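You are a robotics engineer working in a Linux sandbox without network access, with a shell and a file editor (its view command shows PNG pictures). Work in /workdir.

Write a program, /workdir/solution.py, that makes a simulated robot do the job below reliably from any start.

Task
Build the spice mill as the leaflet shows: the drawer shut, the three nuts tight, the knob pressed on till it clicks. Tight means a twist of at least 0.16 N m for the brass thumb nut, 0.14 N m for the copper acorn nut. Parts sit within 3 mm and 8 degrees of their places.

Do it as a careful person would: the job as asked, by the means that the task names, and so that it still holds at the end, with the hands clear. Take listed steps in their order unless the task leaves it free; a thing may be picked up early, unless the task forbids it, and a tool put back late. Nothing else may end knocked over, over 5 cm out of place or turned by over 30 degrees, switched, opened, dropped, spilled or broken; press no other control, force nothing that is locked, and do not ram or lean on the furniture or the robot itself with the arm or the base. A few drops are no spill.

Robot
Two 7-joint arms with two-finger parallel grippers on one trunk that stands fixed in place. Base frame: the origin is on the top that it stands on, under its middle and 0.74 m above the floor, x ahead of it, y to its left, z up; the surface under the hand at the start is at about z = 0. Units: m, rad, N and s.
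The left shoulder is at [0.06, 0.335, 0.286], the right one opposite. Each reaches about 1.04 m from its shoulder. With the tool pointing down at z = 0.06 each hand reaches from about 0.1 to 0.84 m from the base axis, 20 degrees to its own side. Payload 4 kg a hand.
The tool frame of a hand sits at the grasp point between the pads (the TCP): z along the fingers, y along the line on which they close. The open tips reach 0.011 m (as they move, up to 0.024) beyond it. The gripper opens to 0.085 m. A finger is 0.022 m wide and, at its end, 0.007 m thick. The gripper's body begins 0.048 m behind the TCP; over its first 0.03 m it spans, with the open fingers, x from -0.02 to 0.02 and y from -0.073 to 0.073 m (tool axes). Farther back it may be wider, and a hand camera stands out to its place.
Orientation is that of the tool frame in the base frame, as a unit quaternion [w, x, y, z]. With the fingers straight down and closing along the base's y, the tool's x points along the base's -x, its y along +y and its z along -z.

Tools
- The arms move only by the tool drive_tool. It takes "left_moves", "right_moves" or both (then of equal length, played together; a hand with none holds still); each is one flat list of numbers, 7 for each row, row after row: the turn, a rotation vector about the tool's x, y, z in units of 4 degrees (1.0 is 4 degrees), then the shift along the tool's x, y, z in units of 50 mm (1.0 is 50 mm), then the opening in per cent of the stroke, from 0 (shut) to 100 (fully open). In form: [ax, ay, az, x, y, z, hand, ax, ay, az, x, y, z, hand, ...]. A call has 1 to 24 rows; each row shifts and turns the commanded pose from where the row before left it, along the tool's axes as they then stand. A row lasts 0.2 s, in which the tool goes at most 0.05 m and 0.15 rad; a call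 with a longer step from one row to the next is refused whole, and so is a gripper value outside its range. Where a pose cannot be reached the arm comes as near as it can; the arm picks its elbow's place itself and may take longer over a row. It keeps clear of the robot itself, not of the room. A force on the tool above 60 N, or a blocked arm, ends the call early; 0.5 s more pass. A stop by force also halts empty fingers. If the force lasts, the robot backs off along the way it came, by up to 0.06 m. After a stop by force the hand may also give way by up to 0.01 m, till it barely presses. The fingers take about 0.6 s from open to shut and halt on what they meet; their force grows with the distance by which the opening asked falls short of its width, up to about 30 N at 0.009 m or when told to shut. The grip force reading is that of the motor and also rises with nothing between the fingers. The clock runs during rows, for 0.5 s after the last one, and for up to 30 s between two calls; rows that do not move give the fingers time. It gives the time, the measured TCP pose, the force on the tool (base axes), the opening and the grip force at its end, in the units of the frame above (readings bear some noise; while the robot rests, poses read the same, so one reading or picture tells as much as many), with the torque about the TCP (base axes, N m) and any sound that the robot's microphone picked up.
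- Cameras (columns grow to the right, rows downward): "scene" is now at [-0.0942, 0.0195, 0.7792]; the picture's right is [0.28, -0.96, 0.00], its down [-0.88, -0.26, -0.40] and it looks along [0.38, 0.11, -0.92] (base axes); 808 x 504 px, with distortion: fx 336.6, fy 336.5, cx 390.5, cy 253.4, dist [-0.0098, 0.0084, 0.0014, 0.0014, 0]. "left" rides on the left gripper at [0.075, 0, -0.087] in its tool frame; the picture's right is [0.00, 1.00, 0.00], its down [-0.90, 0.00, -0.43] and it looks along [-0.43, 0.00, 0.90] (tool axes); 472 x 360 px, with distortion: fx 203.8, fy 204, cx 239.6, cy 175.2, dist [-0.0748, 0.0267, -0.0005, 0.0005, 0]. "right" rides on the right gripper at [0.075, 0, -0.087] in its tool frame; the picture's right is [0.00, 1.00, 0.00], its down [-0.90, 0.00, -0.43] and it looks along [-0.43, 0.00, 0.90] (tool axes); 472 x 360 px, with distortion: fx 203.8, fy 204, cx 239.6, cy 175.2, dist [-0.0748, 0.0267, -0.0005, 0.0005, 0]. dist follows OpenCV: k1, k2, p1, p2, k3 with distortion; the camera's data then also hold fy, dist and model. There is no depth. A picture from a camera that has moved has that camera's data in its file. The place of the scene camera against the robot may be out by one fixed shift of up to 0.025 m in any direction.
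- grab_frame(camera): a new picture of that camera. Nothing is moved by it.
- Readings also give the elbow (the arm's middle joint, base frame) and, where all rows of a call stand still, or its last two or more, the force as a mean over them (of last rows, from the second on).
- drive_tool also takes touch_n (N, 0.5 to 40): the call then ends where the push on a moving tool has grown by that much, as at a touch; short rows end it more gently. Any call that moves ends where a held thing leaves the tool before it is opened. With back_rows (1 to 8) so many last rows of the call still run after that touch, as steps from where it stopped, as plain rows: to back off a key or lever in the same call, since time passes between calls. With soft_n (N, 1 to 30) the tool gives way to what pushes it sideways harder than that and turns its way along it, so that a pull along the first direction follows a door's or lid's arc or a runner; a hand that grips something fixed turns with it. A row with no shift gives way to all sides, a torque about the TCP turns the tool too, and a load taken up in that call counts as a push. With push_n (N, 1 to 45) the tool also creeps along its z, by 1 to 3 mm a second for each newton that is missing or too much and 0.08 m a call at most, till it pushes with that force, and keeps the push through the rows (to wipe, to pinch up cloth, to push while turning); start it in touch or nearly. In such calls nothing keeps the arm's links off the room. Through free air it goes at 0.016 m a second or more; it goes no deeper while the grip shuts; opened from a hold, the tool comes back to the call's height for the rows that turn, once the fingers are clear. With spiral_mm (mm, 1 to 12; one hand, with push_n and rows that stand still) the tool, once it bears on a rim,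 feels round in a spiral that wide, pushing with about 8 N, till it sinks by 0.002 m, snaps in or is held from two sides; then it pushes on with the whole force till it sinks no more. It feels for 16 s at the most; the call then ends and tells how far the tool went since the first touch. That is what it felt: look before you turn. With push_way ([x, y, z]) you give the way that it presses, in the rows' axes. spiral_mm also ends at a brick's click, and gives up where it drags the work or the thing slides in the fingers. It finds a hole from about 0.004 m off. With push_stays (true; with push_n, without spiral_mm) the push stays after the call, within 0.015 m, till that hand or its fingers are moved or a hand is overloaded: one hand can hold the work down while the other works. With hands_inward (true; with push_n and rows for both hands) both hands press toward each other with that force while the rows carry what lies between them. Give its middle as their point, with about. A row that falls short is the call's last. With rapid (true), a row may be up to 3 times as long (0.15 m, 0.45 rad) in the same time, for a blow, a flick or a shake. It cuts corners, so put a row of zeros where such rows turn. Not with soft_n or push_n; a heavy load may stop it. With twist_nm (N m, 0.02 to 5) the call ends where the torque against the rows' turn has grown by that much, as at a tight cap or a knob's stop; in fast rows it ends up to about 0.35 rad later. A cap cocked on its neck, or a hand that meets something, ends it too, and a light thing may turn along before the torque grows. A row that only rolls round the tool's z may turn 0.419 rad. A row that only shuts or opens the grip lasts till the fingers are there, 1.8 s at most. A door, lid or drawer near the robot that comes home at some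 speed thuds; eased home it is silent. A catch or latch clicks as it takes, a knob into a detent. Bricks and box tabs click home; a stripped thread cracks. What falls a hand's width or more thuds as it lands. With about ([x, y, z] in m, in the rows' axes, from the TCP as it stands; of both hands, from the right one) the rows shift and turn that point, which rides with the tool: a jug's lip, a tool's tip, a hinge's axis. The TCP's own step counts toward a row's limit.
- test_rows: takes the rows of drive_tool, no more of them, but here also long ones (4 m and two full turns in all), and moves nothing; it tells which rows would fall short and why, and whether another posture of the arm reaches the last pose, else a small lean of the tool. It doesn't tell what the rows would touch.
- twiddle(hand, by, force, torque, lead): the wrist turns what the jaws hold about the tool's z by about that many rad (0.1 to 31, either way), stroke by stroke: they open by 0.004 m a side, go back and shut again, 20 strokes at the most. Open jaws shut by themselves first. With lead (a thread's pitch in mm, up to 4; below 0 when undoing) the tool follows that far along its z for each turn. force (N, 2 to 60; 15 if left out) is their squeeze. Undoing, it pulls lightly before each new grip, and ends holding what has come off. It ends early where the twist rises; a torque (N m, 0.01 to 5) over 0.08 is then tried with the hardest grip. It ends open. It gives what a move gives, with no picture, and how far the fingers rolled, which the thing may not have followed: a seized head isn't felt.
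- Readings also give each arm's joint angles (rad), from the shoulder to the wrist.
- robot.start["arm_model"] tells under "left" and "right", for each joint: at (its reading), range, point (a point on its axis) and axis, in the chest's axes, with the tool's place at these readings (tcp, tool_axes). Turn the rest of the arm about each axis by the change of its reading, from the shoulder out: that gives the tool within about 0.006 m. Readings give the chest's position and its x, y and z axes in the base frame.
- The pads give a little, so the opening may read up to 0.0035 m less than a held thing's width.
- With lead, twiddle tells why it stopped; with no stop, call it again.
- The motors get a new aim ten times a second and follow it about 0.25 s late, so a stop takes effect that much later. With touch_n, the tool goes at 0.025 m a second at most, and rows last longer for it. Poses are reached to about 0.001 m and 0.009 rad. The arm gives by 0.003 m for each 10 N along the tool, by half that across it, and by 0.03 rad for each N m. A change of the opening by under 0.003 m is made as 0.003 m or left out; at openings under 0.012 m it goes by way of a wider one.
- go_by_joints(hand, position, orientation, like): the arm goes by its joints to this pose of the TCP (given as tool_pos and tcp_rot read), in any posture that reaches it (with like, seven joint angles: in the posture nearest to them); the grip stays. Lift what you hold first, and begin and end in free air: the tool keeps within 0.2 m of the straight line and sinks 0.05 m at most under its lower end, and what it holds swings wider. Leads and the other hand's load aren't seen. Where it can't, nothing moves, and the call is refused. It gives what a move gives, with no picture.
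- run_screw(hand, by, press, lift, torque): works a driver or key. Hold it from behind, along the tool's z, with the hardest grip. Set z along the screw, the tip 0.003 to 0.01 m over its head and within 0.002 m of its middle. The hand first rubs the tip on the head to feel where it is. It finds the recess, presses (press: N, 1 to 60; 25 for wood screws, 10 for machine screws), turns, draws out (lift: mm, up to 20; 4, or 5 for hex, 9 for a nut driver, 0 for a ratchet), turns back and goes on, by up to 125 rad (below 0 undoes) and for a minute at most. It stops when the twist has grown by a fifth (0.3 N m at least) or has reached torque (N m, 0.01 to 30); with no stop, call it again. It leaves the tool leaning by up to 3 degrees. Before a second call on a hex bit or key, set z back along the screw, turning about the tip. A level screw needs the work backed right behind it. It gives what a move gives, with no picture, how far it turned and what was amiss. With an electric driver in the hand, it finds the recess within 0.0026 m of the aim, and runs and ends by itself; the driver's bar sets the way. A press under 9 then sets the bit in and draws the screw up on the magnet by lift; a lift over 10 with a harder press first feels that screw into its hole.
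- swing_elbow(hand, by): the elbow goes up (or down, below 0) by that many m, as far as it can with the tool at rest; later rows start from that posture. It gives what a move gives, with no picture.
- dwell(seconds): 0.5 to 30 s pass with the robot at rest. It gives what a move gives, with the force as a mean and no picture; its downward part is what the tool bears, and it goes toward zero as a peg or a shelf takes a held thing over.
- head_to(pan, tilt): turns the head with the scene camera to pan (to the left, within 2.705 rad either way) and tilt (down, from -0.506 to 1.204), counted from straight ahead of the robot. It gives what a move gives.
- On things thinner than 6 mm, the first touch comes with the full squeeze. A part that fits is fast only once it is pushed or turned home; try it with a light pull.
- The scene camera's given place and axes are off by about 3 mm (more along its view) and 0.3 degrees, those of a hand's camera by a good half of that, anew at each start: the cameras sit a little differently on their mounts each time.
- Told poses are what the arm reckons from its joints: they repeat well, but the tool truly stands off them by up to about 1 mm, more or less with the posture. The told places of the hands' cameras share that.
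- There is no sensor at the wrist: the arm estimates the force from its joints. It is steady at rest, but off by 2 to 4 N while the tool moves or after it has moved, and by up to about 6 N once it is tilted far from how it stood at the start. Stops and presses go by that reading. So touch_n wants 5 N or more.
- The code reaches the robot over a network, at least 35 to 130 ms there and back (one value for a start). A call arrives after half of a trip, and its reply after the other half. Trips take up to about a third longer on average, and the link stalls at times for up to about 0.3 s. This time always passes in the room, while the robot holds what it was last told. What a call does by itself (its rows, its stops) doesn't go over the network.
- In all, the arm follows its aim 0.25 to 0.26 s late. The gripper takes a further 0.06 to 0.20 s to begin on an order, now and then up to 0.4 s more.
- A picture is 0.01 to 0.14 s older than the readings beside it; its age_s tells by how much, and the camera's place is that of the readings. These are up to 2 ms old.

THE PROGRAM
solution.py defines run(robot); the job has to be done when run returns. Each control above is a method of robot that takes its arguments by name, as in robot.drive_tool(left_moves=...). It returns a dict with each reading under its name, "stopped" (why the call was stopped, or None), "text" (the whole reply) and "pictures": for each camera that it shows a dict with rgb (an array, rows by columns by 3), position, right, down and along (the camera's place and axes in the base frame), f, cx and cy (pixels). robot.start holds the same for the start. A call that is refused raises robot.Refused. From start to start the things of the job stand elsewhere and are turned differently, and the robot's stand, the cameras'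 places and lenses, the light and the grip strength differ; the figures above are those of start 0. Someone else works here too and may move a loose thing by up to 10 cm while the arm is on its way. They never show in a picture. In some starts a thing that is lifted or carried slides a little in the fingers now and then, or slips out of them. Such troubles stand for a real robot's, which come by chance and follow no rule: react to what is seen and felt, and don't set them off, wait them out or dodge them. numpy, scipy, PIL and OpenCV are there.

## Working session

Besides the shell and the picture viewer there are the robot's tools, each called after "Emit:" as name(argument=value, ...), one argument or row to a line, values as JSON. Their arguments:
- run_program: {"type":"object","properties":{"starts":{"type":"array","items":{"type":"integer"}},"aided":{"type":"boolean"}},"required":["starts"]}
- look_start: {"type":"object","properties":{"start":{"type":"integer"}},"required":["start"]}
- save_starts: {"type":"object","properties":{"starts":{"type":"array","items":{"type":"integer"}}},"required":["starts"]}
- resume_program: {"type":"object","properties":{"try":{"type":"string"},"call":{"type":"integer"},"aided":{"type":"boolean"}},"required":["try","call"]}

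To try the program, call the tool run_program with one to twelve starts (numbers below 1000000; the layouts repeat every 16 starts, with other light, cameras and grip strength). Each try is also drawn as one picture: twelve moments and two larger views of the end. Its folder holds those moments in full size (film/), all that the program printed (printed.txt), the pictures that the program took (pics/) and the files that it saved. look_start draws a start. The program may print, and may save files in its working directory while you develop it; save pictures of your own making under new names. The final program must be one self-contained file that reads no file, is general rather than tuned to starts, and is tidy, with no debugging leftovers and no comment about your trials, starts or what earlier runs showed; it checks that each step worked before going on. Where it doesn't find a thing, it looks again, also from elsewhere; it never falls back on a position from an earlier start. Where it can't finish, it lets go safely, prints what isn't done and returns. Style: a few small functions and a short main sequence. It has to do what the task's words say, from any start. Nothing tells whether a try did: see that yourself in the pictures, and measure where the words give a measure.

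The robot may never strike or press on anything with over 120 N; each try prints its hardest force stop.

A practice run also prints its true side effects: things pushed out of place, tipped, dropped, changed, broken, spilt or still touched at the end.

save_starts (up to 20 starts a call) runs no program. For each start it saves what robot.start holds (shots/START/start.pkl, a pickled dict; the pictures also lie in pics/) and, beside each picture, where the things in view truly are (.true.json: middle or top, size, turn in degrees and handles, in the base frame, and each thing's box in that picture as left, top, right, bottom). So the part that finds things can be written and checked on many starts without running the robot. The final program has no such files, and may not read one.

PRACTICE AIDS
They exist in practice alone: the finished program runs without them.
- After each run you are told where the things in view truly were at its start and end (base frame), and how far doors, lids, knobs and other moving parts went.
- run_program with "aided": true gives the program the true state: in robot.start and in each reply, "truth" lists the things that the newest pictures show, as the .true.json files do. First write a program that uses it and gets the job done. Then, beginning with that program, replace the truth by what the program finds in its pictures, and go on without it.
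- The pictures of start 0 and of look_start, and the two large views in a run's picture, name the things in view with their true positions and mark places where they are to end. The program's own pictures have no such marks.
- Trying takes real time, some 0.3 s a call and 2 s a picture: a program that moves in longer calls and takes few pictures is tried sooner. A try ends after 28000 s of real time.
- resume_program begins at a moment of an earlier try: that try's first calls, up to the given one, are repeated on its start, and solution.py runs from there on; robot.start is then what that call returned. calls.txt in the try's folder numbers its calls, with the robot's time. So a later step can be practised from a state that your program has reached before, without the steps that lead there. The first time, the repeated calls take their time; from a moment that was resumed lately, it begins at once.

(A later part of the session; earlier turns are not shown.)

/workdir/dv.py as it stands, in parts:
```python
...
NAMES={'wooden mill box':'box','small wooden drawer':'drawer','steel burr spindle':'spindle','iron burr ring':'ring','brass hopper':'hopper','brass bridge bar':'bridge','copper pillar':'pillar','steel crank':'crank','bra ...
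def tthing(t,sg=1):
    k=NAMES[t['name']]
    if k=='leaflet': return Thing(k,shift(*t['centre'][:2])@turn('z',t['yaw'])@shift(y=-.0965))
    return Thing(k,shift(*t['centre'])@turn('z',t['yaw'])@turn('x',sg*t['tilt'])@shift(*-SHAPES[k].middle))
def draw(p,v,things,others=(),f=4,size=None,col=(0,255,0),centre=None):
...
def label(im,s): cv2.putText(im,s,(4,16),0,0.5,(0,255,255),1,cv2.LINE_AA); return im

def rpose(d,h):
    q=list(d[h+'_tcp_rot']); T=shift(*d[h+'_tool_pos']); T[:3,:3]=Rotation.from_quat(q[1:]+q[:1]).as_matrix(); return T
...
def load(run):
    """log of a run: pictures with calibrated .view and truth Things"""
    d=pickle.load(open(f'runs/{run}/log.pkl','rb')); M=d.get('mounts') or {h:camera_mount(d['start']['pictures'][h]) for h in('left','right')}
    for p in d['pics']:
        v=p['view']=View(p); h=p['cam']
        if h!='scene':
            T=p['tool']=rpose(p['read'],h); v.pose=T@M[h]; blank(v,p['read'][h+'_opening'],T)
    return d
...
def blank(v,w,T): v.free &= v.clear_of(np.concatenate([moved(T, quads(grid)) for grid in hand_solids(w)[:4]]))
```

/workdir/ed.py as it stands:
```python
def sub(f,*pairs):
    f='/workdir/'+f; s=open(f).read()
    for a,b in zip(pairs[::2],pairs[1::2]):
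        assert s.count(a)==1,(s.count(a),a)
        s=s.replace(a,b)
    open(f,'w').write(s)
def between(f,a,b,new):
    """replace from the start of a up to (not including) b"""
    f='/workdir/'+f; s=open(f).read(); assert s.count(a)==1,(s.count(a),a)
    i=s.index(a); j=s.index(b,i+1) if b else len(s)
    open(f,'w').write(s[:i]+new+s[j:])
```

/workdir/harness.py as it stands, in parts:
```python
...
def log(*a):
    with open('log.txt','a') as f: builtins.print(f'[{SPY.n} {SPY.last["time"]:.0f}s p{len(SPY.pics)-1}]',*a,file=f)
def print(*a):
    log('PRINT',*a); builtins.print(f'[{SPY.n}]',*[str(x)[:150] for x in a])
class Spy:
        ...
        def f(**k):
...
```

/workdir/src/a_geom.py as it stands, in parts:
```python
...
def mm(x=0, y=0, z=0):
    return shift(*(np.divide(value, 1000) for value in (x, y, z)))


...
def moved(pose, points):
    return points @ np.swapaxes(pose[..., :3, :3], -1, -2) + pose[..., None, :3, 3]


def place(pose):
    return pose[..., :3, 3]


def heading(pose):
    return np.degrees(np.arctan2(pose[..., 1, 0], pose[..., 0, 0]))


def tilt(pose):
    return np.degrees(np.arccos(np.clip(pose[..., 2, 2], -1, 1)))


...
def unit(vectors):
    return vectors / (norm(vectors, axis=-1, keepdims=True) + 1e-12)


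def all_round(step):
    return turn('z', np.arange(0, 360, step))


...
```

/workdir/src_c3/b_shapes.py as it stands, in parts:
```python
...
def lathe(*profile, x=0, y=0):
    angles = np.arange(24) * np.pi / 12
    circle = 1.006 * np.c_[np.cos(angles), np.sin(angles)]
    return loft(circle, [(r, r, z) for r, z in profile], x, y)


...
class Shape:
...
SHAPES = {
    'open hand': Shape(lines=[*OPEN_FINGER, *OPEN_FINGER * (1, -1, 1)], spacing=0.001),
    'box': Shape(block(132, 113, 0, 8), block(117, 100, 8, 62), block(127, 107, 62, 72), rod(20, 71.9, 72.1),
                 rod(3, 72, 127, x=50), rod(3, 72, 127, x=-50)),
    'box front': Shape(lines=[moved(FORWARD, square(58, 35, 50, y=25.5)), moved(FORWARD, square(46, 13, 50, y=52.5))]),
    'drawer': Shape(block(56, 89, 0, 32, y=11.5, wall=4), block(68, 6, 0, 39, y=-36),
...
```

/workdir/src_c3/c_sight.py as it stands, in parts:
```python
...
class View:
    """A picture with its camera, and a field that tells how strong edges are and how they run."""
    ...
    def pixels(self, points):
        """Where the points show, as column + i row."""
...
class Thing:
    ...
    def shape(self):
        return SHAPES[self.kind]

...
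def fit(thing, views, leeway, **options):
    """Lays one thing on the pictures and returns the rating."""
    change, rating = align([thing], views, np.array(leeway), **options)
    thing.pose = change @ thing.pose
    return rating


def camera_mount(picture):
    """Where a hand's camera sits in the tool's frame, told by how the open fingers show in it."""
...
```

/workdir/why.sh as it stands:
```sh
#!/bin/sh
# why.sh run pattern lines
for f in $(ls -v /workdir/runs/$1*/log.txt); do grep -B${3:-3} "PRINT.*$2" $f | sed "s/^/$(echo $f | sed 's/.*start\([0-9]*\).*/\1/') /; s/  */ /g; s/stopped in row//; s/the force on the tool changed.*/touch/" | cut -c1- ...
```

View /workdir/v/sp.png

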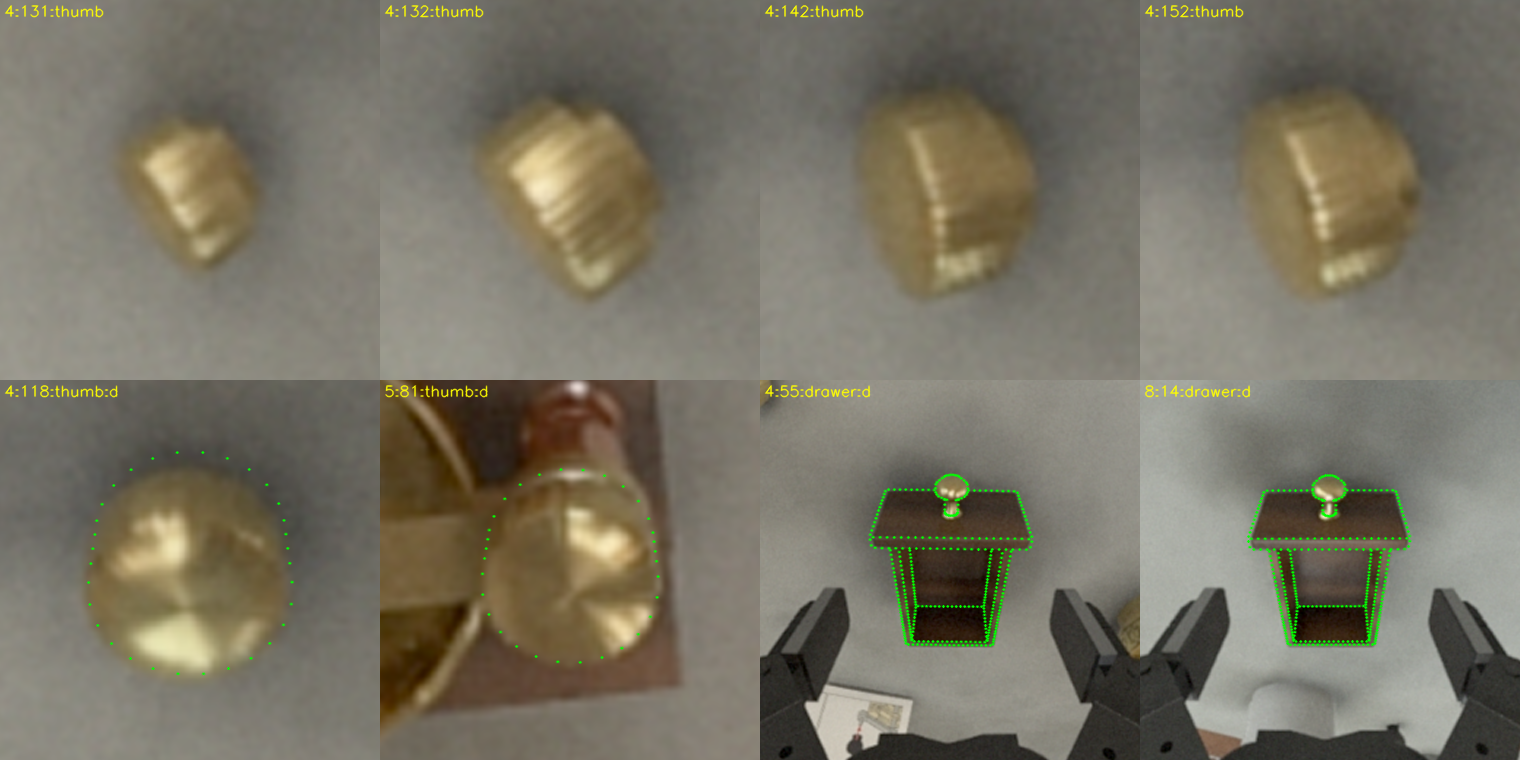

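```bash
cd /workdir && cat > crops.py <<'E'
# collects (picture, truth) pairs of round parts for shape work
from dv import *
out=[]
for r in sorted(glob.glob('runs/025_*'))+sorted(glob.glob('runs/024_*')):
    d=load(r[5:])
    for i,p in enumerate(d['pics']):
        v=p['view']; T=[tthing(t) for t in p['truth'] or [] if t['name'] in NAMES]
        for t in T:
            if t.shape.round and tilt(t.pose)<2:
                s=t.middle-place(v.pose); dist=norm(s); el=np.degrees(np.arcsin(-s[2]/dist)); c=v.pixels(t.middle)
                if dist<.3 and 25<c.real<447 and 25<c.imag<335 and v.free[int(c.imag),int(c.real)]: out.append((t.kind,r[5:],i,dist,el,t.pose))
pickle.dump(out,open('crops.pkl','wb'))
for k in ('thumb nut','knob','acorn nut','pillar','ring','hopper','spindle'):
    o=[x for x in out if x[0]==k]; print(k,len(o),[(round(x[3],2),int(x[4])) for x in sorted(o,key=lambda x:x[3]/np.cos(np.radians(x[4]))**2)[:8]])
E
python crops.py | sed 's/np.float64//g'; cat > side.py <<'E'
from dv import *
from functools import lru_cache
L=lru_cache(30)(lambda r:pickle.load(open(f'runs/{r}/log.pkl','rb')))
def pic(r,i):
    d=L(r); p=d['pics'][i]; v=View(p); h=p['cam']; T=rpose(p['read'],h); v.pose=T@d['mounts'][h]; blank(v,p['read'][h+'_opening'],T); return p,v
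out=pickle.load(open('crops.pkl','rb'))
if __name__=='__main__':
  ims=[]
  for k in sys.argv[1:]:
    o=sorted([x for x in out if x[0]==k and x[5][2,3]<.003],key=lambda x:x[3]/np.cos(np.radians(x[4]))**3)[:5]
    for _,r,i,dist,el,pose in o:
        p,v=pic(r,i); t=Thing(k,pose); q=fit(t,[v],(.002,.002,0,0,0,0)); ims.append(cv2.resize(label(draw(p,v,[t]),f'{dist:.2f} {el:.0f} {q:.2f}'),(300,300)))
  cv2.imwrite('v/side.png',np.vstack([np.hstack(ims[i:i+5]) for i in range(0,len(ims),5)]))
E
python side.py 'thumb nut' knob 'acorn nut' pillar
```

```text
thumb nut 217 [((0.2), 35), ((0.18), 40), ((0.2), 38), ((0.15), 47), ((0.17), 43), ((0.26), 27), ((0.2), 39), ((0.22), 37)]
knob 69 [((0.28), 19), ((0.29), 17), ((0.26), 25), ((0.27), 29), ((0.12), 54), ((0.19), 45), ((0.13), 54), ((0.13), 54)]
acorn nut 120 [((0.18), 32), ((0.2), 32), ((0.19), 33), ((0.14), 46), ((0.15), 44), ((0.15), 45), ((0.15), 46), ((0.3), 18)]
pillar 366 [((0.08), 44), ((0.08), 46), ((0.08), 50), ((0.13), 44), ((0.13), 45), ((0.18), 34), ((0.19), 31), ((0.19), 33)]
ring 181 [((0.13), 30), ((0.13), 29), ((0.13), 29), ((0.13), 29), ((0.13), 29), ((0.13), 29), ((0.13), 30), ((0.13), 29)]
hopper 161 [((0.18), 14), ((0.22), 14), ((0.19), 28), ((0.25), 12), ((0.22), 28), ((0.17), 40), ((0.24), 26), ((0.25), 25)]
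spindle 111 [((0.13), 5), ((0.13), -9), ((0.13), 16), ((0.13), 14), ((0.13), -19), ((0.13), -17), ((0.14), -21), ((0.13), 26)]
```

View /workdir/v/side.png

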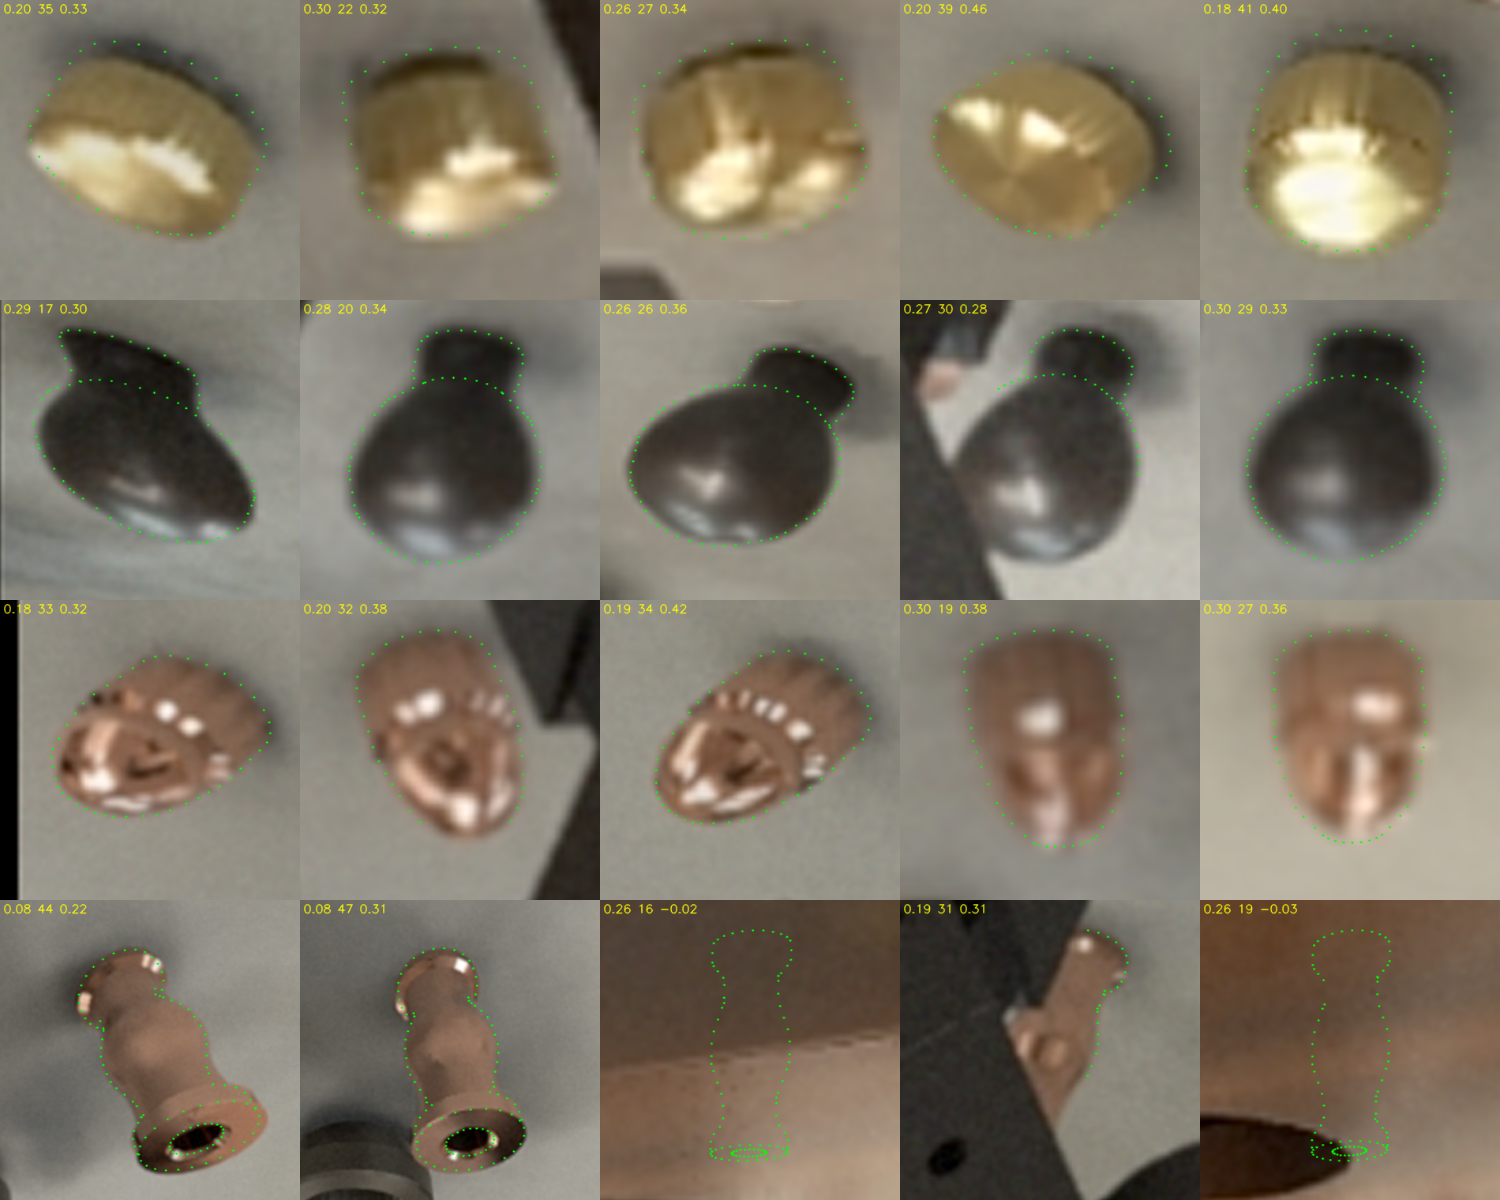

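```bash
cd /workdir && cat > refine.py <<'E'
from side import *
P={'thumb nut':([8,2.5,11.3,12,9,14,15],lambda a,b,c,d,e,f,g:[(0,0),(a,0),(a,b),(c,b),(c,d),(e,f),(0,g)]),
'knob':([8.5,4,7,7,12,11,14.4,16,20,12,25.5,7,29.7,31],lambda a,b,c,d,e,f,g,h,i,j,k,l,m,n:[(0,0),(a,0),(a,b),(c,d),(e,f),(g,h),(g,i),(j,k),(l,m),(0,n)]),
'acorn nut':([10.2,10,9.3,14,7.7,19,4.5,22.7,24],lambda a,b,c,d,e,f,g,h,i:[(0,0),(a,0),(a,b),(c,d),(e,f),(g,h),(0,i)]),
'pillar':([3.6,8,3,5.5,6,11,8,18],lambda a,b,c,d,e,f,g,h:(lambda H:H+[(r,41-z) for r,z in H[::-1]]+[(a,0)])([(a,0),(b,0),(b,c),(d,e),(d,f),(g,h)])),
'ring':([16.4,19.6,12,24,22,16.4],lambda a,b,c,d,e,f:[(a,0),(b,0),(b,c),(d,c),(d,e),(f,e),(a,0)])}
for k in sys.argv[1:]:
    x,make=P[k]; x=np.array(x,float); rng=np.random.default_rng(0)
    o=[a for a in out if a[0]==k and a[5][2,3]<.003 and a[3]<.22]; S=[]
    for j in rng.permutation(len(o))[:70]:
        _,r,i,dist,el,pose=o[j]; p,v=pic(r,i); pose=pose.copy(); pose[2,3]=0; t=Thing(k,pose.copy())
        if fit(t,[v],(.002,.002,0,0,0,0))>.2: S.append((v,pose))
    def score(x,show=False):
        SHAPES[k]=Shape(lathe(*make(*x))); R=[];E=[]
        for v,pose in S:
            t=Thing(k,pose.copy()); R.append(fit(t,[v],(.002,.002,0,0,0,0),tries=200)); u=unit((place(pose)-place(v.pose))[:2]); e=(place(t.pose)-place(pose))[:2]*1000; E.append((e@u,e[0]*u[1]-e[1]*u[0]))
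        if show: print(k,len(S),x.round(1).tolist(),round(np.mean(R),3),'bias along/across',np.mean(E,0).round(2),np.std(E,0).round(2),flush=True)
        return np.mean(R)
    best=score(x,True)
    for step in (.8,.8,.5,.5,.3,.3):
        for j in range(len(x)):
            for s in (step,-step):
                y=x.copy(); y[j]+=s; q=score(y)
                if q>best+.0007: x,best=y,q; break
    score(x,True)
E
(python refine.py 'thumb nut' knob 'acorn nut' pillar ring > refine.txt 2>&1 &) ; L(){ sed -n "/^\[$2 /,/^\[$3 /p" runs/025_start$1/log.txt | sed "s/  */ /g; s/stopped in row//; s/the force on the tool changed.*/touch/" | cut -c1-150; echo; }; ./why.sh 025 "not come tight" 11; ./why.sh 025 "did not go on" 9;  ./why.sh 025 "does not shut" 9; ./why.sh 025 "ring is no" 3
```

```text
2 [504 812s p77] survey leaflet 0.48 moved [0.8 1.3 0. ] 0.1 
2 [504 812s p77] survey 14
2 [511 837s p78] pick thumb nut 0.36 moved [0.4 1.5 0. ] 0.0 err [-0.4 -0. -0. ]
2 [515 840s p79] pick thumb nut 0.39 moved [0.1 0.2 0. ] 0.0 err [-0.3 0.2 -0. ]
2 [523 848s p79] pick thumb nut left cost 2.7 tilt 0 w 0.0227 [ 0.1462 -0.1638 0.0506]
2 [527 855s p80] carry thumb nut 0.25 moved [-1.2 1.1 -0.2] 0.0 err [-1.9 2.2 0.3]
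2 [527 855s p80] see_mill box 0.31 moved [ 0. -0.1 0.3] 0.0 err [ 0.6 -0.3 -0.2] yaw -0.2
2 [530 858s p80] lower left 0.1 tilt 0
2 [537 873s p80] drive_tool right {'touch_n': 6} [0.4719, -0.0194, 0.0954] [0.8, -0.8, 1.6] 0.0  6 (right hand): touch
2 [538 874s p80] drive_tool right {'push_n': 14} [0.4719, -0.0196, 0.0952] [-1.6, -3.4, 14.6] 0.0 None 
2 [539 896s p80] twiddle left {} [0.4301, 0.0077, 0.1547] [-0.9, 0.8, 0.7] 0.0 the grip shut on nothing 3.491 
2 [544 907s p80] PRINT first thumb nut tight: the thumb nut did not come tight
15 [671 1347s p104] pick thumb nut 0.43 moved [0.1 0.1 0. ] 0.0 err [-1.4 -0.3 -0.4]
15 [675 1352s p104] pick thumb nut left cost 1.8 tilt 0 w 0.0229 [ 0.4649 -0.0842 0.0498]
15 [679 1358s p105] carry thumb nut 0.23 moved [-1.5 1.1 -0.6] 0.0 err [-2.7 0.8 0.3]
15 [679 1358s p105] see_mill box 0.39 moved [-0. 0. -0.1] 0.1 err [-0.6 -1.8 -0.6] yaw -0.3
15 [684 1362s p105] drive_tool left {'touch_n': 6} [0.3904, 0.1203, 0.1587] [-2.6, 0.4, 1.7] 0.0229  4 (left hand): touch
15 [684 1362s p105] lower left 1.2 tilt 0
15 [692 1382s p105] drive_tool right {'touch_n': 6} [0.2806, 0.0772, 0.0977] [-0.8, 2.4, 2.1] 0.0  7 (right hand): touch
15 [693 1383s p105] drive_tool right {'push_n': 14} [0.2807, 0.0773, 0.0976] [-1.9, -0.7, 14.6] 0.0 None 
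15 [694 1446s p105] twiddle left {} [0.3932, 0.1188, 0.1571] [-1.1, -1.7, 1.7] 0.0341 None 16.581 
15 [695 1516s p105] twiddle left {} [0.394, 0.1185, 0.1553] [-1.8, -1.5, 1.5] 0.0341 None 15.533 
15 [696 1544s p105] twiddle left {} [0.393, 0.1188, 0.1597] [-1.5, -0.2, 0.3] 0.0 the grip shut on nothing 3.142 
15 [702 1560s p105] PRINT second thumb nut tight: the thumb nut did not come tight
9 [137 250s p20] pick spindle 0.36 moved [-0. 0.2 0. ] 0.2 err [ 0.5 -1.1 -1.2] tilt 92.3/92
9 [141 253s p21] pick spindle 0.38 moved [-0.4 0.1 0. ] 0.2 err [ 0.1 -1. -1.2] tilt 92.3/92
9 [149 261s p21] pick spindle right cost 13.1 tilt 23 w 0.0099 [ 0.5416 -0.3714 0.0512]
9 [154 272s p22] carry spindle 0.10 moved [ 6. -3.8 -0.2] 5.2 err [ 7.4 -3.9 2.9] tilt 5.5/2
9 [154 272s p22] see_mill box 0.36 moved [-0.4 0.1 0.3] 0.2 err [ 1.3 -0.6 -0.2] yaw -0.8
9 [159 277s p22] drive_tool right {'touch_n': 6} [0.3815, -0.1058, 0.1211] [-1.3, 0.4, 1.1] 0.0095  7 (right hand): touch
9 [159 277s p22] lower left 19.5 tilt 69
9 [160 293s p22] drive_tool right {'push_n': 8, 'spiral_mm': 5} [0.3853, -0.108, 0.1106] [-0.1, 0.2, 2.5] 0.0095  2 (right hand): it sank and bears again, or is held from two 
9 [161 294s p22] drive_tool right {'touch_n': 6} [0.3851, -0.108, 0.1106] [-0.5, 0.0, 2.3] 0.0095  3 (right hand): touch
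9 [161 294s p22] PRINT spindle in: the spindle did not go on
4 [491 834s p77] STEP drawer shut
4 [495 837s p78] see_mill box 0.41 moved [-0. -0.1 -0.1] 0.1 err [-0.5 0.3 -0.6] yaw -0.4
4 [495 837s p78] shut_drawer drawer 0.26 moved [0. 4.2 0. ] 0.0 err [-0.1 2.5 0.4] yaw -0.4 tilt 0.0/4
4 [504 856s p79] see_mill box 0.46 moved [ 0.1 -0.4 -0.5] 0.0 err [-0.7 -0.7 -1. ] yaw -0.2
4 [504 856s p79] shut_drawer drawer 0.28 moved [-0. -2. -0.] 0.0 err [-0.6 -1.7 -1. ] yaw -0.2
4 [513 871s p80] see_mill box 0.45 moved [-0. -0.3 -0.3] 0.0 err [-0.6 -0.7 -0.8] yaw 0.0
4 [513 871s p80] shut_drawer drawer 0.24 moved [ 0. -2.1 -0. ] 0.0 err [-0.6 -1.8 -0.8] yaw 0.0
4 [522 886s p81] see_mill box 0.45 moved [-0.1 -0.2 -0.2] 0.0 err [-0.7 0. -0.7] yaw -0.2
4 [522 886s p81] shut_drawer drawer 0.26 moved [-0. -1.6 -0. ] 0.0 err [-0.7 -1.6 -0.7] yaw -0.2
4 [527 899s p81] PRINT drawer shut: the drawer does not shut
15 [426 784s p69] check_seated spindle 0.29 moved [-0.2 -0.3 -1. ] 0.0 err [-1. 0.1 -1.7]
15 [426 784s p69] STEP burr ring in
15 [432 795s p70] pick ring 0.02 moved [-0.2 4.4 0. ] 0.0 err [-70.9 -0.7 -0.7]
15 [432 795s p70] PRINT burr ring in: the ring is no longer where it was
```

```bash
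cd /workdir && cat refine.txt; python sp.py 025 2:80:thumb:d 15:105:thumb:d 5:84:thumb:d 5:80:thumb:d 9:22 9:22:spindle:d 4:79:drawer:d 5:36 5:97:acorn:d 5:68:pillar:d; cat > t8.py <<'E'
from dv import *
from collections import defaultdict
R=defaultdict(list)
for r in sorted(glob.glob('runs/025_*')):
    d=pickle.load(open(r+'/log.pkl','rb'))
    for i,p in enumerate(d['pics']):
        if 'carry' in p['why'] and p['cam'] in p['loads']:
            k,g=p['loads'][p['cam']]; T=rpose(p['read'],p['cam']); t=Thing(k,T@g)
            C=[tthing(x) for x in p['truth'] if NAMES.get(x['name'])==k]
            if not C: continue
            x=min(C,key=lambda x:norm(x.middle-t.middle)); e=1000*(t.middle-x.middle)@T[:3,:3]
            R[k].append(f"{r[14:]}:{i}({e[0]:.1f},{e[1]:.1f},{e[2]:.1f}|{1000*g[1,3]:.1f}"+(f"|{tilt(x.pose)-tilt(t.pose):.0f}°" if abs(tilt(x.pose)-tilt(t.pose))>1.5 else '')+")")
for k in R: print(k,*R[k])
E
python t8.py
```

```text
thumb nut 69 [8.0, 2.5, 11.3, 12.0, 9.0, 14.0, 15.0] 0.447 bias along/across [ 0.77 -0.17] [0.51 0.57]
box 0:27(-0.3,2.1,0.9|-35.1) 1:12(-0.8,3.0,0.9|-35.1) 10:16(1.7,-1.7,0.0|35.1) 13:16(-0.7,-2.1,0.3|35.1) 15:54(0.7,3.3,0.4|-35.1) 2:12(0.7,-1.5,0.1|35.1) 3:24(0.1,-2.1,-0.0|35.1) 4:52(0.5,-1.2,-0.2|35.1) 5:12(0.8,2.3,0.7|-35.1) 8:11(0.2,1.3,0.2|-35.1) 9:12(-0.4,2.0,0.5|-35.1)
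drawer 1:16(-4.8,-0.2,1.4|0.0) 1:28(-3.9,0.6,1.3|0.0) 10:20(-0.5,-0.7,0.9|0.0) 10:32(-1.0,-0.3,3.3|-0.0|5°) 10:44(-2.1,-0.3,3.4|0.0|4°) 11:22(-0.1,0.8,-0.0|-0.0) 11:34(-1.9,0.2,3.0|0.0|5°) 13:12(1.3,0.0,-2.8|0.0|4°) 13:45(-4.5,-0.2,1.6|0.0) 15:58(0.8,0.4,-2.3|0.0|4°) 2:16(-3.2,-0.5,0.8|-0.0) 3:28(-3.9,0.0,0.4|-0.0) 3:40(-1.5,0.1,3.4|0.0|5°) 3:41(-1.9,0.2,1.1|-0.0|2°) 3:53(-4.5,-0.4,0.6|-0.0) 4:76(-3.4,-0.5,1.0|0.0) 5:26(-4.2,0.3,1.4|0.0) 9:16(-0.0,-0.5,0.2|0.0)
hopper 10:12(0.2,0.0,1.0|0.0) 15:85(-0.1,0.2,0.4|-0.0) 2:54(-0.7,0.4,1.3|0.0) 4:103(-1.1,-0.2,1.8|-0.0) 5:64(-1.1,-0.1,0.2|-0.0) 9:53(-0.0,0.6,0.9|0.0)
crank 15:50(0.0,1.0,0.3|0.0) 5:88(-0.6,0.3,-0.0|0.0) 9:77(0.1,-0.1,-0.5|0.0)
spindle 15:64(-5.4,0.6,6.8|0.0|-5°) 15:68(1.9,1.1,1.2|0.0) 2:22(-0.3,-2.6,1.4|-0.0) 2:26(0.1,0.5,-0.2|0.0) 3:12(0.5,0.0,-0.7|0.0|2°) 4:12(-1.6,-0.0,0.8|0.0|3°) 4:95(1.8,0.1,1.0|0.0) 5:32(-2.6,1.4,0.8|-0.0) 5:36(-2.1,0.2,0.2|0.0) 9:22(-3.3,0.6,0.5|0.0|2°) 9:23(-4.3,0.0,7.3|-0.3|4°) 9:45(1.0,-0.4,1.7|0.0|2°)
ring 15:81(0.9,1.3,-0.4|0.0) 2:40(-0.2,0.4,0.0|-0.0) 3:20(-0.2,0.4,-0.7|0.0) 4:99(-0.1,0.6,1.6|-0.0) 5:60(-0.5,0.5,0.8|-0.0) 9:49(-0.1,0.0,0.8|-0.0)
pillar 15:89(-0.6,-0.4,0.6|-0.0) 15:93(-0.7,0.1,-0.0|0.0) 2:58(-2.6,0.3,1.0|-0.0) 2:62(-0.6,0.4,-0.1|-0.0) 4:107(-0.0,-0.1,0.9|0.0) 4:111(-0.7,-0.2,-1.4|-0.0) 5:68(0.5,0.2,1.0|0.0) 5:72(0.3,-0.0,0.0|0.0) 9:57(-0.4,0.6,-0.4|0.0) 9:61(-1.4,0.2,-0.4|-0.0)
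bridge 15:97(-1.5,1.1,-2.7|0.0) 2:66(-0.4,-0.1,0.7|0.0) 3:16(-0.6,0.6,-0.8|-0.0) 4:115(0.8,0.0,-1.2|0.0) 5:76(-0.4,0.9,-0.1|-0.0) 9:65(-1.0,0.6,0.7|0.0)
thumb nut 15:101(-1.0,0.2,-0.0|0.0) 15:105(-0.9,0.8,-0.8|0.0) 2:80(-1.3,-0.3,-0.6|0.0) 4:32(-0.9,0.2,0.2|0.0) 4:48(-1.9,-0.5,0.2|0.0) 4:129(-1.5,-0.8,0.1|-0.0) 5:80(-1.1,0.5,-0.4|-0.0) 5:84(-0.7,0.5,-0.0|-0.0) 9:69(-1.5,0.1,-0.3|0.0) 9:73(-0.7,0.2,0.0|-0.0)
acorn nut 4:28(0.1,0.4,-0.8|0.0) 5:93(0.2,0.9,0.0|-0.0) 5:97(-0.1,-0.2,0.1|0.0) 9:82(-1.3,-0.2,1.3|0.0)
knob 5:103(-2.3,0.4,2.9|-0.0) 5:115(-0.1,0.2,0.5|0.0)
```

View /workdir/v/sp.png

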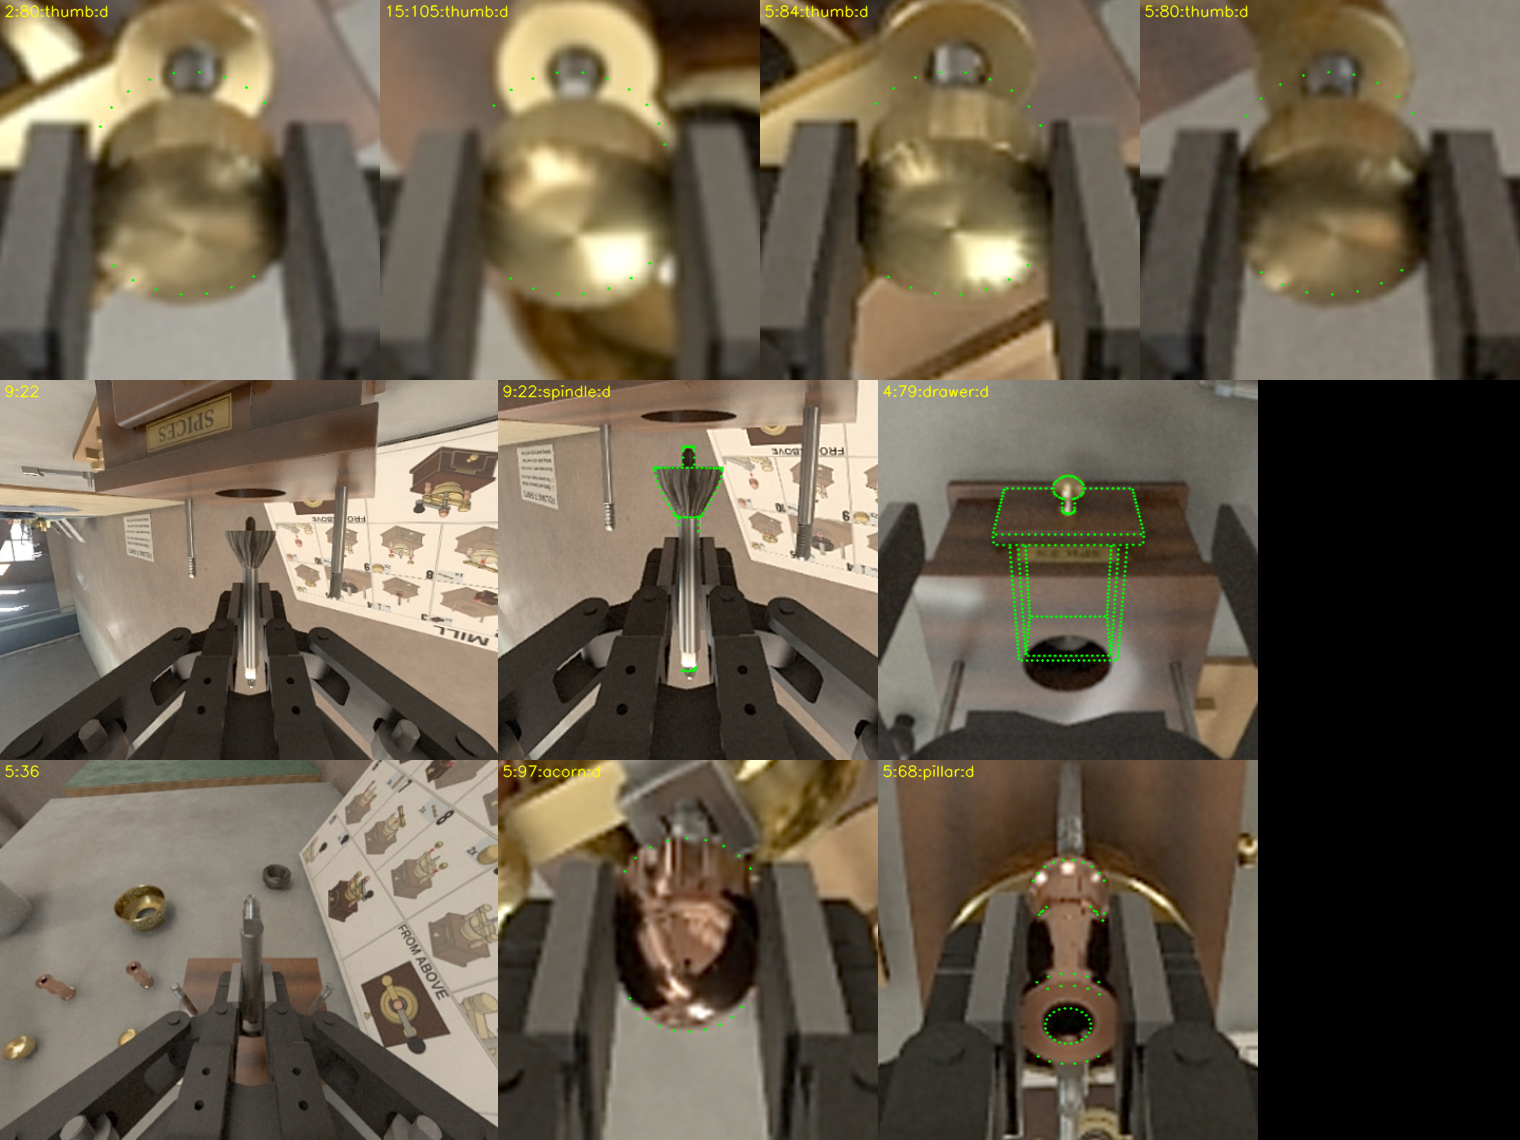

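```bash
cd /workdir && cat refine.txt; ./why.sh 025 "held up" 4; grep -h drift runs/025*/log.txt | cut -c1-100; python - <<'E'
from dv import *
d=pickle.load(open('runs/025_start0/log.pkl','rb'))
for p in d['pics'][-3:]: print(p['n'],p['why'][-3:],p['read']['right_joint angles'],p['read']['right_tool_pos'])
print([(k,place(T),heading(T)) for k,T,m in p['things'] if k in('box','drawer')])
d=pickle.load(open('runs/025_start2/log.pkl','rb'))
for p in d['pics'][-3:]: print(p['n'],p['why'][-3:],p['read']['left_joint angles'],p['read']['left_tool_pos'])
print([(k,place(T),tilt(T)) for k,T,m in p['things'] if k in('box','thumb nut')])
E
```

```text
thumb nut 69 [8.0, 2.5, 11.3, 12.0, 9.0, 14.0, 15.0] 0.447 bias along/across [ 0.77 -0.17] [0.51 0.57]
thumb nut 69 [8.0, 3.3, 11.3, 12.0, 9.0, 14.0, 15.0] 0.454 bias along/across [ 0.56 -0.16] [0.44 0.57]
knob 9 [8.5, 4.0, 7.0, 7.0, 12.0, 11.0, 14.4, 16.0, 20.0, 12.0, 25.5, 7.0, 29.7, 31.0] 0.451 bias along/across [ 1.34 -0.07] [0.66 0.4 ]
knob 9 [9.3, 4.3, 9.1, 6.2, 11.5, 12.1, 14.4, 18.1, 20.8, 12.0, 25.5, 7.0, 29.7, 31.0] 0.552 bias along/across [ 1.24 -0.08] [0.57 0.39]
acorn nut 41 [10.2, 10.0, 9.3, 14.0, 7.7, 19.0, 4.5, 22.7, 24.0] 0.335 bias along/across [ 0.17 -0.4 ] [0.48 0.48]
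acorn nut 41 [10.2, 10.8, 9.3, 12.4, 7.7, 18.2, 3.7, 22.7, 24.0] 0.345 bias along/across [ 0.49 -0.41] [0.58 0.47]
pillar 70 [3.6, 8.0, 3.0, 5.5, 6.0, 11.0, 8.0, 18.0] 0.36 bias along/across [-0.14 -0.13] [0.56 0.52]
pillar 70 [3.6, 8.6, 1.3, 6.3, 7.9, 11.8, 8.0, 19.9] 0.443 bias along/across [-0.18 -0.17] [0.48 0.52]
ring 37 [16.4, 19.6, 12.0, 24.0, 22.0, 16.4] 0.351 bias along/across [-0.02  0.07] [0.81 0.58]
ring 37 [16.4, 18.6, 11.5, 24.3, 22.0, 16.7] 0.392 bias along/across [0.06 0.04] [0.78 0.5 ]
0 [204 401s p38] survey 14
0 [216 443s p39] pick drawer 0.38 moved [-0.2 -0.6 0. ] 0.0 err [ 0.3 -0.5 -0.3] yaw 0.2
0 [220 446s p40] pick drawer 0.38 moved [-0.1 0.4 0. ] 0.0 err [ 0.2 -0.1 -0.3] yaw 0.2
0 [224 453s p40] pick drawer right cost 3.5 tilt 0 w 0.056 [0.2832 0.3363 0.0519]
0 [227 461s p40] PRINT drawer in: the right arm was held up on its way: None
0 [230 464s p40] PRINT drawer in: the right arm was held up on its way: None
0 --
0 File "solution.py", line 658, in travel
0 raise Trouble(f'the {self.side} arm was held up on its way: {self.reading["stopped"]}')
0 <run_path>.Trouble: the right arm was held up on its way: None
0 
0 [233 468s p40] PRINT CRASH le(f'the {self.side} arm was held up on its way: {self.reading["stopped"]}')
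2 [538 874s p80] drive_tool right {'push_n': 14} [0.4719, -0.0196, 0.0952] [-1.6, -3.4, 14.6] 0.0 None 
2 [539 896s p80] twiddle left {} [0.4301, 0.0077, 0.1547] [-0.9, 0.8, 0.7] 0.0 the grip shut on nothing 3.491 
2 [544 907s p80] PRINT first thumb nut tight: the thumb nut did not come tight
2 [583 968s p88] survey leaflet 0.46 moved [-0.9 -0.9 0. ] 0.1 
2 [588 993s p88] PRINT first thumb nut tight: the left arm was held up on its way: None
[114 211s p17]    drift left [0.819, 0.784, -0.981, 1.787, 0.77, 1.007, 1.105]
[96 197s p19]    drift left [0.478, 0.197, -0.81, 2.133, 0.091, 1.049, -0.356]
[651 1214s p101]    drift left [-0.197, 0.981, -1.696, 2.14, 1.004, 1.356, 3.056]
[47 108s p8]    drift left [-0.056, 0.747, -0.819, 1.398, 0.339, 1.283, 1.667]
[165 277s p23]    drift left [0.447, 0.775, -0.812, 1.691, 0.661, 0.97, 1.115]
[48 116s p8]    drift left [-0.061, 0.283, -1.157, 2.169, 0.101, 0.677, 0.766]
[463 769s p67]    drift right [0.456, 0.733, -0.831, 1.44, 0.557, 1.215, 1.538]
[567 975s p80]    drift left [-0.106, 0.852, -1.358, 1.874, 0.913, 1.204, 3.058]
[99 177s p15]    drift left [0.665, 0.789, -0.862, 1.635, 0.668, 1.035, 0.983]
[459 817s p69]    drift right [1.393, 0.852, 1.552, 1.997, -0.906, 1.278, -3.061]
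204 ['g', 'survey', 'look_at'] [-0.059, -0.201, 0.023, 0.902, 0.017, 1.497, -0.01] [0.4276, -0.3664, 0.7563]
216 ['fetch', 'g', 'pick'] [1.192, 1.194, -0.284, 0.449, 0.265, 1.513, 0.161] [0.2837, 0.3363, 0.1173]
220 ['fetch', 'g', 'pick'] [1.18, 1.223, -0.281, 0.55, 0.264, 1.389, 0.143] [0.2832, 0.335, 0.066]
[('drawer', array([0.2813, 0.3155, 0.0002]), np.float64(174.21835054238227)), ('box', array([ 0.4814, -0.0814, -0.0001]), np.float64(74.96634982308356))]
574 ['g', 'survey', 'look_at'] [0.34, 0.195, -0.211, 2.094, 0.04, 1.065, -0.051] [0.2777, 0.204, 0.1908]
579 ['g', 'survey', 'look_at'] [-0.251, 0.518, 0.131, 1.487, -0.068, 1.14, 0.134] [0.5272, 0.4925, 0.2099]
583 ['g', 'survey', 'look_at'] [-0.527, 0.072, 0.34, 2.143, -0.03, 0.925, 0.103] [0.2512, 0.5437, 0.2082]
[('thumb nut', array([0.4275, 0.0094, 0.1213]), np.float64(8.537736462515939e-07)), ('thumb nut', array([ 0.1925, -0.087 ,  0.0003]), np.float64(8.537736462515939e-07)), ('box', array([0.4406, 0.0577, 0.0003]), np.float64(8.537736462515939e-07))]
```

View /workdir/runs/025_start0/film.png

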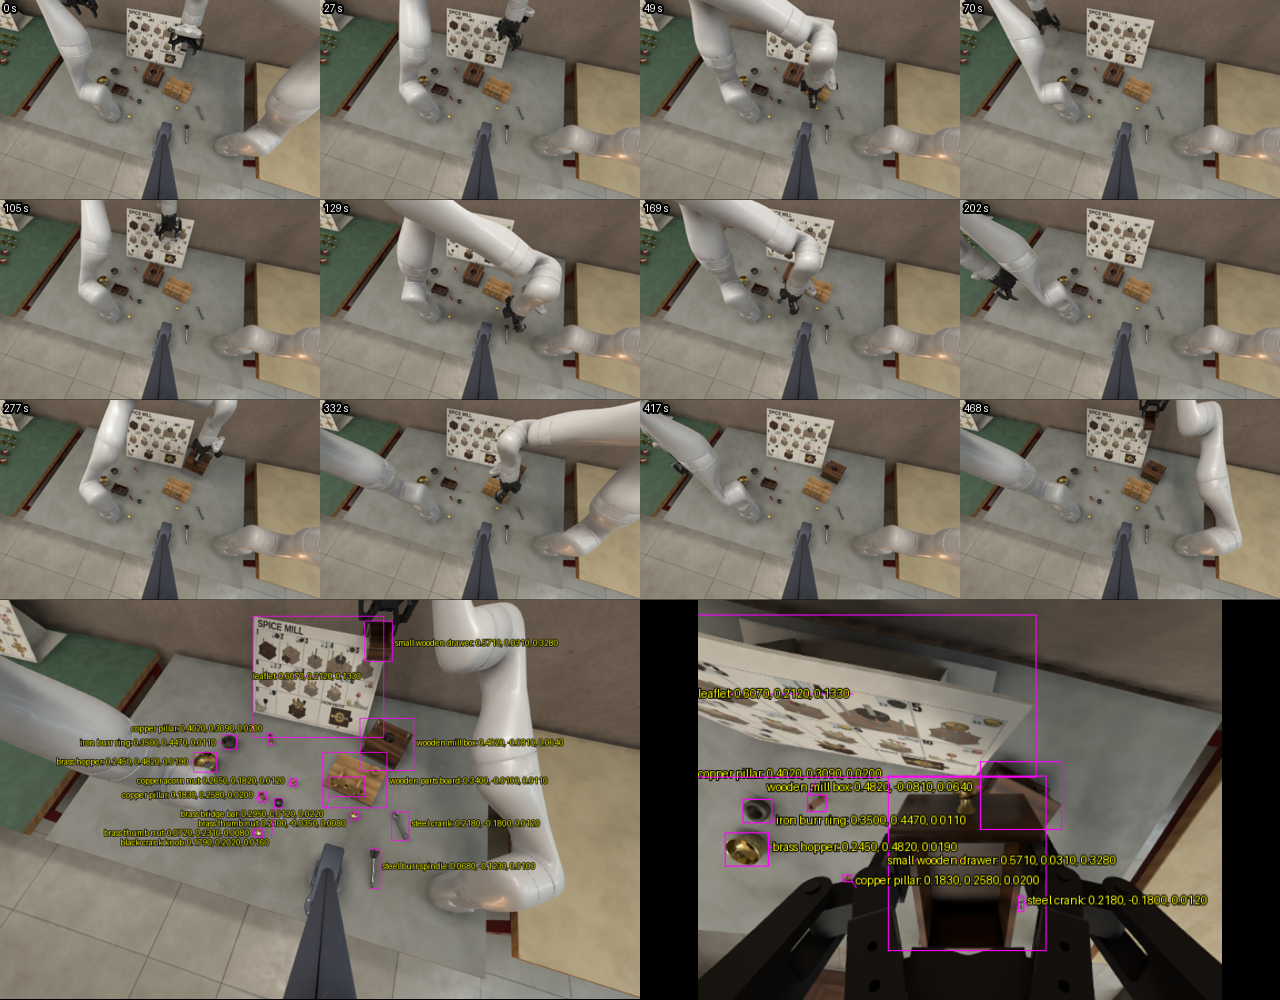

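```bash
cd /workdir && python - <<'E'
from ed import *
sub('refine.py',"return np.mean(R)","return np.mean(R)-0.03*np.mean(np.array(E)[:,0]**2)","a[3]<.22]","a[3]<(.3 if k=='knob' else .22)]",
"[8.5,4,7,7,12,11,14.4,16,20,12,25.5,7,29.7,31]","[8.8,4,7.5,7.5,11.8,12.5,14.4,18.5,22,12,27,7,30.2,31.3]","[8,2.5,11.3,12,9,14,15]","[8,3.5,11.3,12.5,9.5,14.3,15.2]")
E
(python refine.py knob > r1.txt & python refine.py 'thumb nut' 'acorn nut' > r2.txt; wait); cat r1.txt r2.txt
```

```text
thumb nut 69 [8.0, 3.5, 11.3, 12.5, 9.5, 14.3, 15.2] 0.45 bias along/across [ 0.34 -0.16] [0.4  0.57]
thumb nut 69 [8.0, 4.3, 11.3, 11.7, 10.3, 14.3, 15.2] 0.455 bias along/across [ 0.09 -0.16] [0.37 0.57]
acorn nut 41 [10.2, 10.0, 9.3, 14.0, 7.7, 19.0, 4.5, 22.7, 24.0] 0.335 bias along/across [ 0.17 -0.4 ] [0.48 0.48]
acorn nut 41 [9.9, 11.6, 9.3, 13.2, 7.7, 19.0, 4.5, 22.7, 24.0] 0.34 bias along/across [-0.02 -0.36] [0.46 0.48]Traceback (most recent call last):
  File "/workdir/refine.py", line 11, in <module>
    _,r,i,dist,el,pose=o[j]; p,v=pic(r,i); pose=pose.copy(); pose[2,3]=0; t=Thing(k,pose.copy())
                                 ~~~^^^^^
  File "/workdir/side.py", line 5, in pic
    d=L(r); p=d['pics'][i]; v=View(p); h=p['cam']; T=rpose(p['read'],h); v.pose=T@d['mounts'][h]; blank(v,p['read'][h+'_opening'],T); return p,v
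                                                                                  ~^^^^^^^^^^
KeyError: 'mounts'
```

```bash
cd /workdir && python - <<'E'
from ed import *
sub('side.py',"v.pose=T@d['mounts'][h];","d.setdefault('mounts',{}); d['mounts'][h]=d['mounts'][h] if h in d['mounts'] else camera_mount(d['start']['pictures'][h]); v.pose=T@d['mounts'][h];")
E
(python refine.py knob > r1.txt 2>&1 &) ; cat > t9.py <<'E'
from dv import *
F=[];B=[]
for r in sorted(glob.glob('runs/025_*')):
    d=load(r[5:]); f=[];b=[]
    for i,p in enumerate(d['pics']):
        T=[tthing(t) for t in p['truth'] or [] if t['name'] in NAMES]; box=[t for t in T if t.kind=='box']; dr=[t for t in T if t.kind=='drawer']
        if not box or dr and norm(dr[0].middle-box[0].middle)<.09: continue
        for k,pose in enumerate(box[0].pose@all_round(180)):
            e=moved(inv(pose@mm(0,-50,35)),place(p['view'].pose))[0]; c=p['view'].pixels(place(pose@mm(0,-50,35)))
            if norm(e)<.36 and -e[1]/norm(e)>.45 and 30<c.real<440 and 30<c.imag<200:
                (b if k else f).append(round(float(fit(Thing('box front',pose),[p['view']],(.002,.002,.001,0,0,0),others=T)),2))
    print(r[14:],f[:9],b[:9])
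E
python t9.py; grep -h check_seated runs/025*/log.txt | sed 's/.*check_seated //; s/moved \[ *[-0-9.]* *[-0-9.]* *//; s/\].*//; s/ nut//' | sort | awk '{a[$1]=a[$1]" "$2"/"$3} END{for(k in a)print k,a[k]}'
```

```text
0 [] []
1 [] [0.18]
10 [] []
11 [0.36, 0.37] [0.27, 0.32]
13 [0.35, 0.37] [0.23]
15 [0.36, 0.4, 0.36, 0.4] []
2 [] []
3 [] []
4 [0.37, 0.39, 0.4] []
5 [0.41] [0.08]
8 [0.41] []
9 [] []
spindle  0.19/0.5 0.22/-1.4 0.24/-0.4 0.27/-0.9 0.29/-1.
pillar  0.18/-0.5 0.26/1.1 0.28/2.2 0.28/3.3 0.29/1.9 0.29/2.1 0.30/-1.3 0.31/3.4 0.32/3.9 0.43/0.7
acorn  0.21/2.2
hopper  0.40/-3. 0.42/-2.5 0.46/-1.1 0.46/0.6 0.50/-0.6
ring  0.15/4.1 0.33/0.2 0.34/0.5 0.37/0.6 0.38/1.4
thumb  0.24/2.7 0.29/-0.3 0.29/1.2 0.30/1.5 0.31/1.6 0.40/0.2
knob  -0.01/5.9 0.11/-6.
drawer  0.09/-2.7 0.15/-11.4 0.21/-5.7 0.25/-7.6 0.35/-2.2
crank  0.13/2.5 0.16/-2.4
bridge  0.29/2.6 0.31/0.9 0.32/1. 0.33/1.9 0.36/0.3
```

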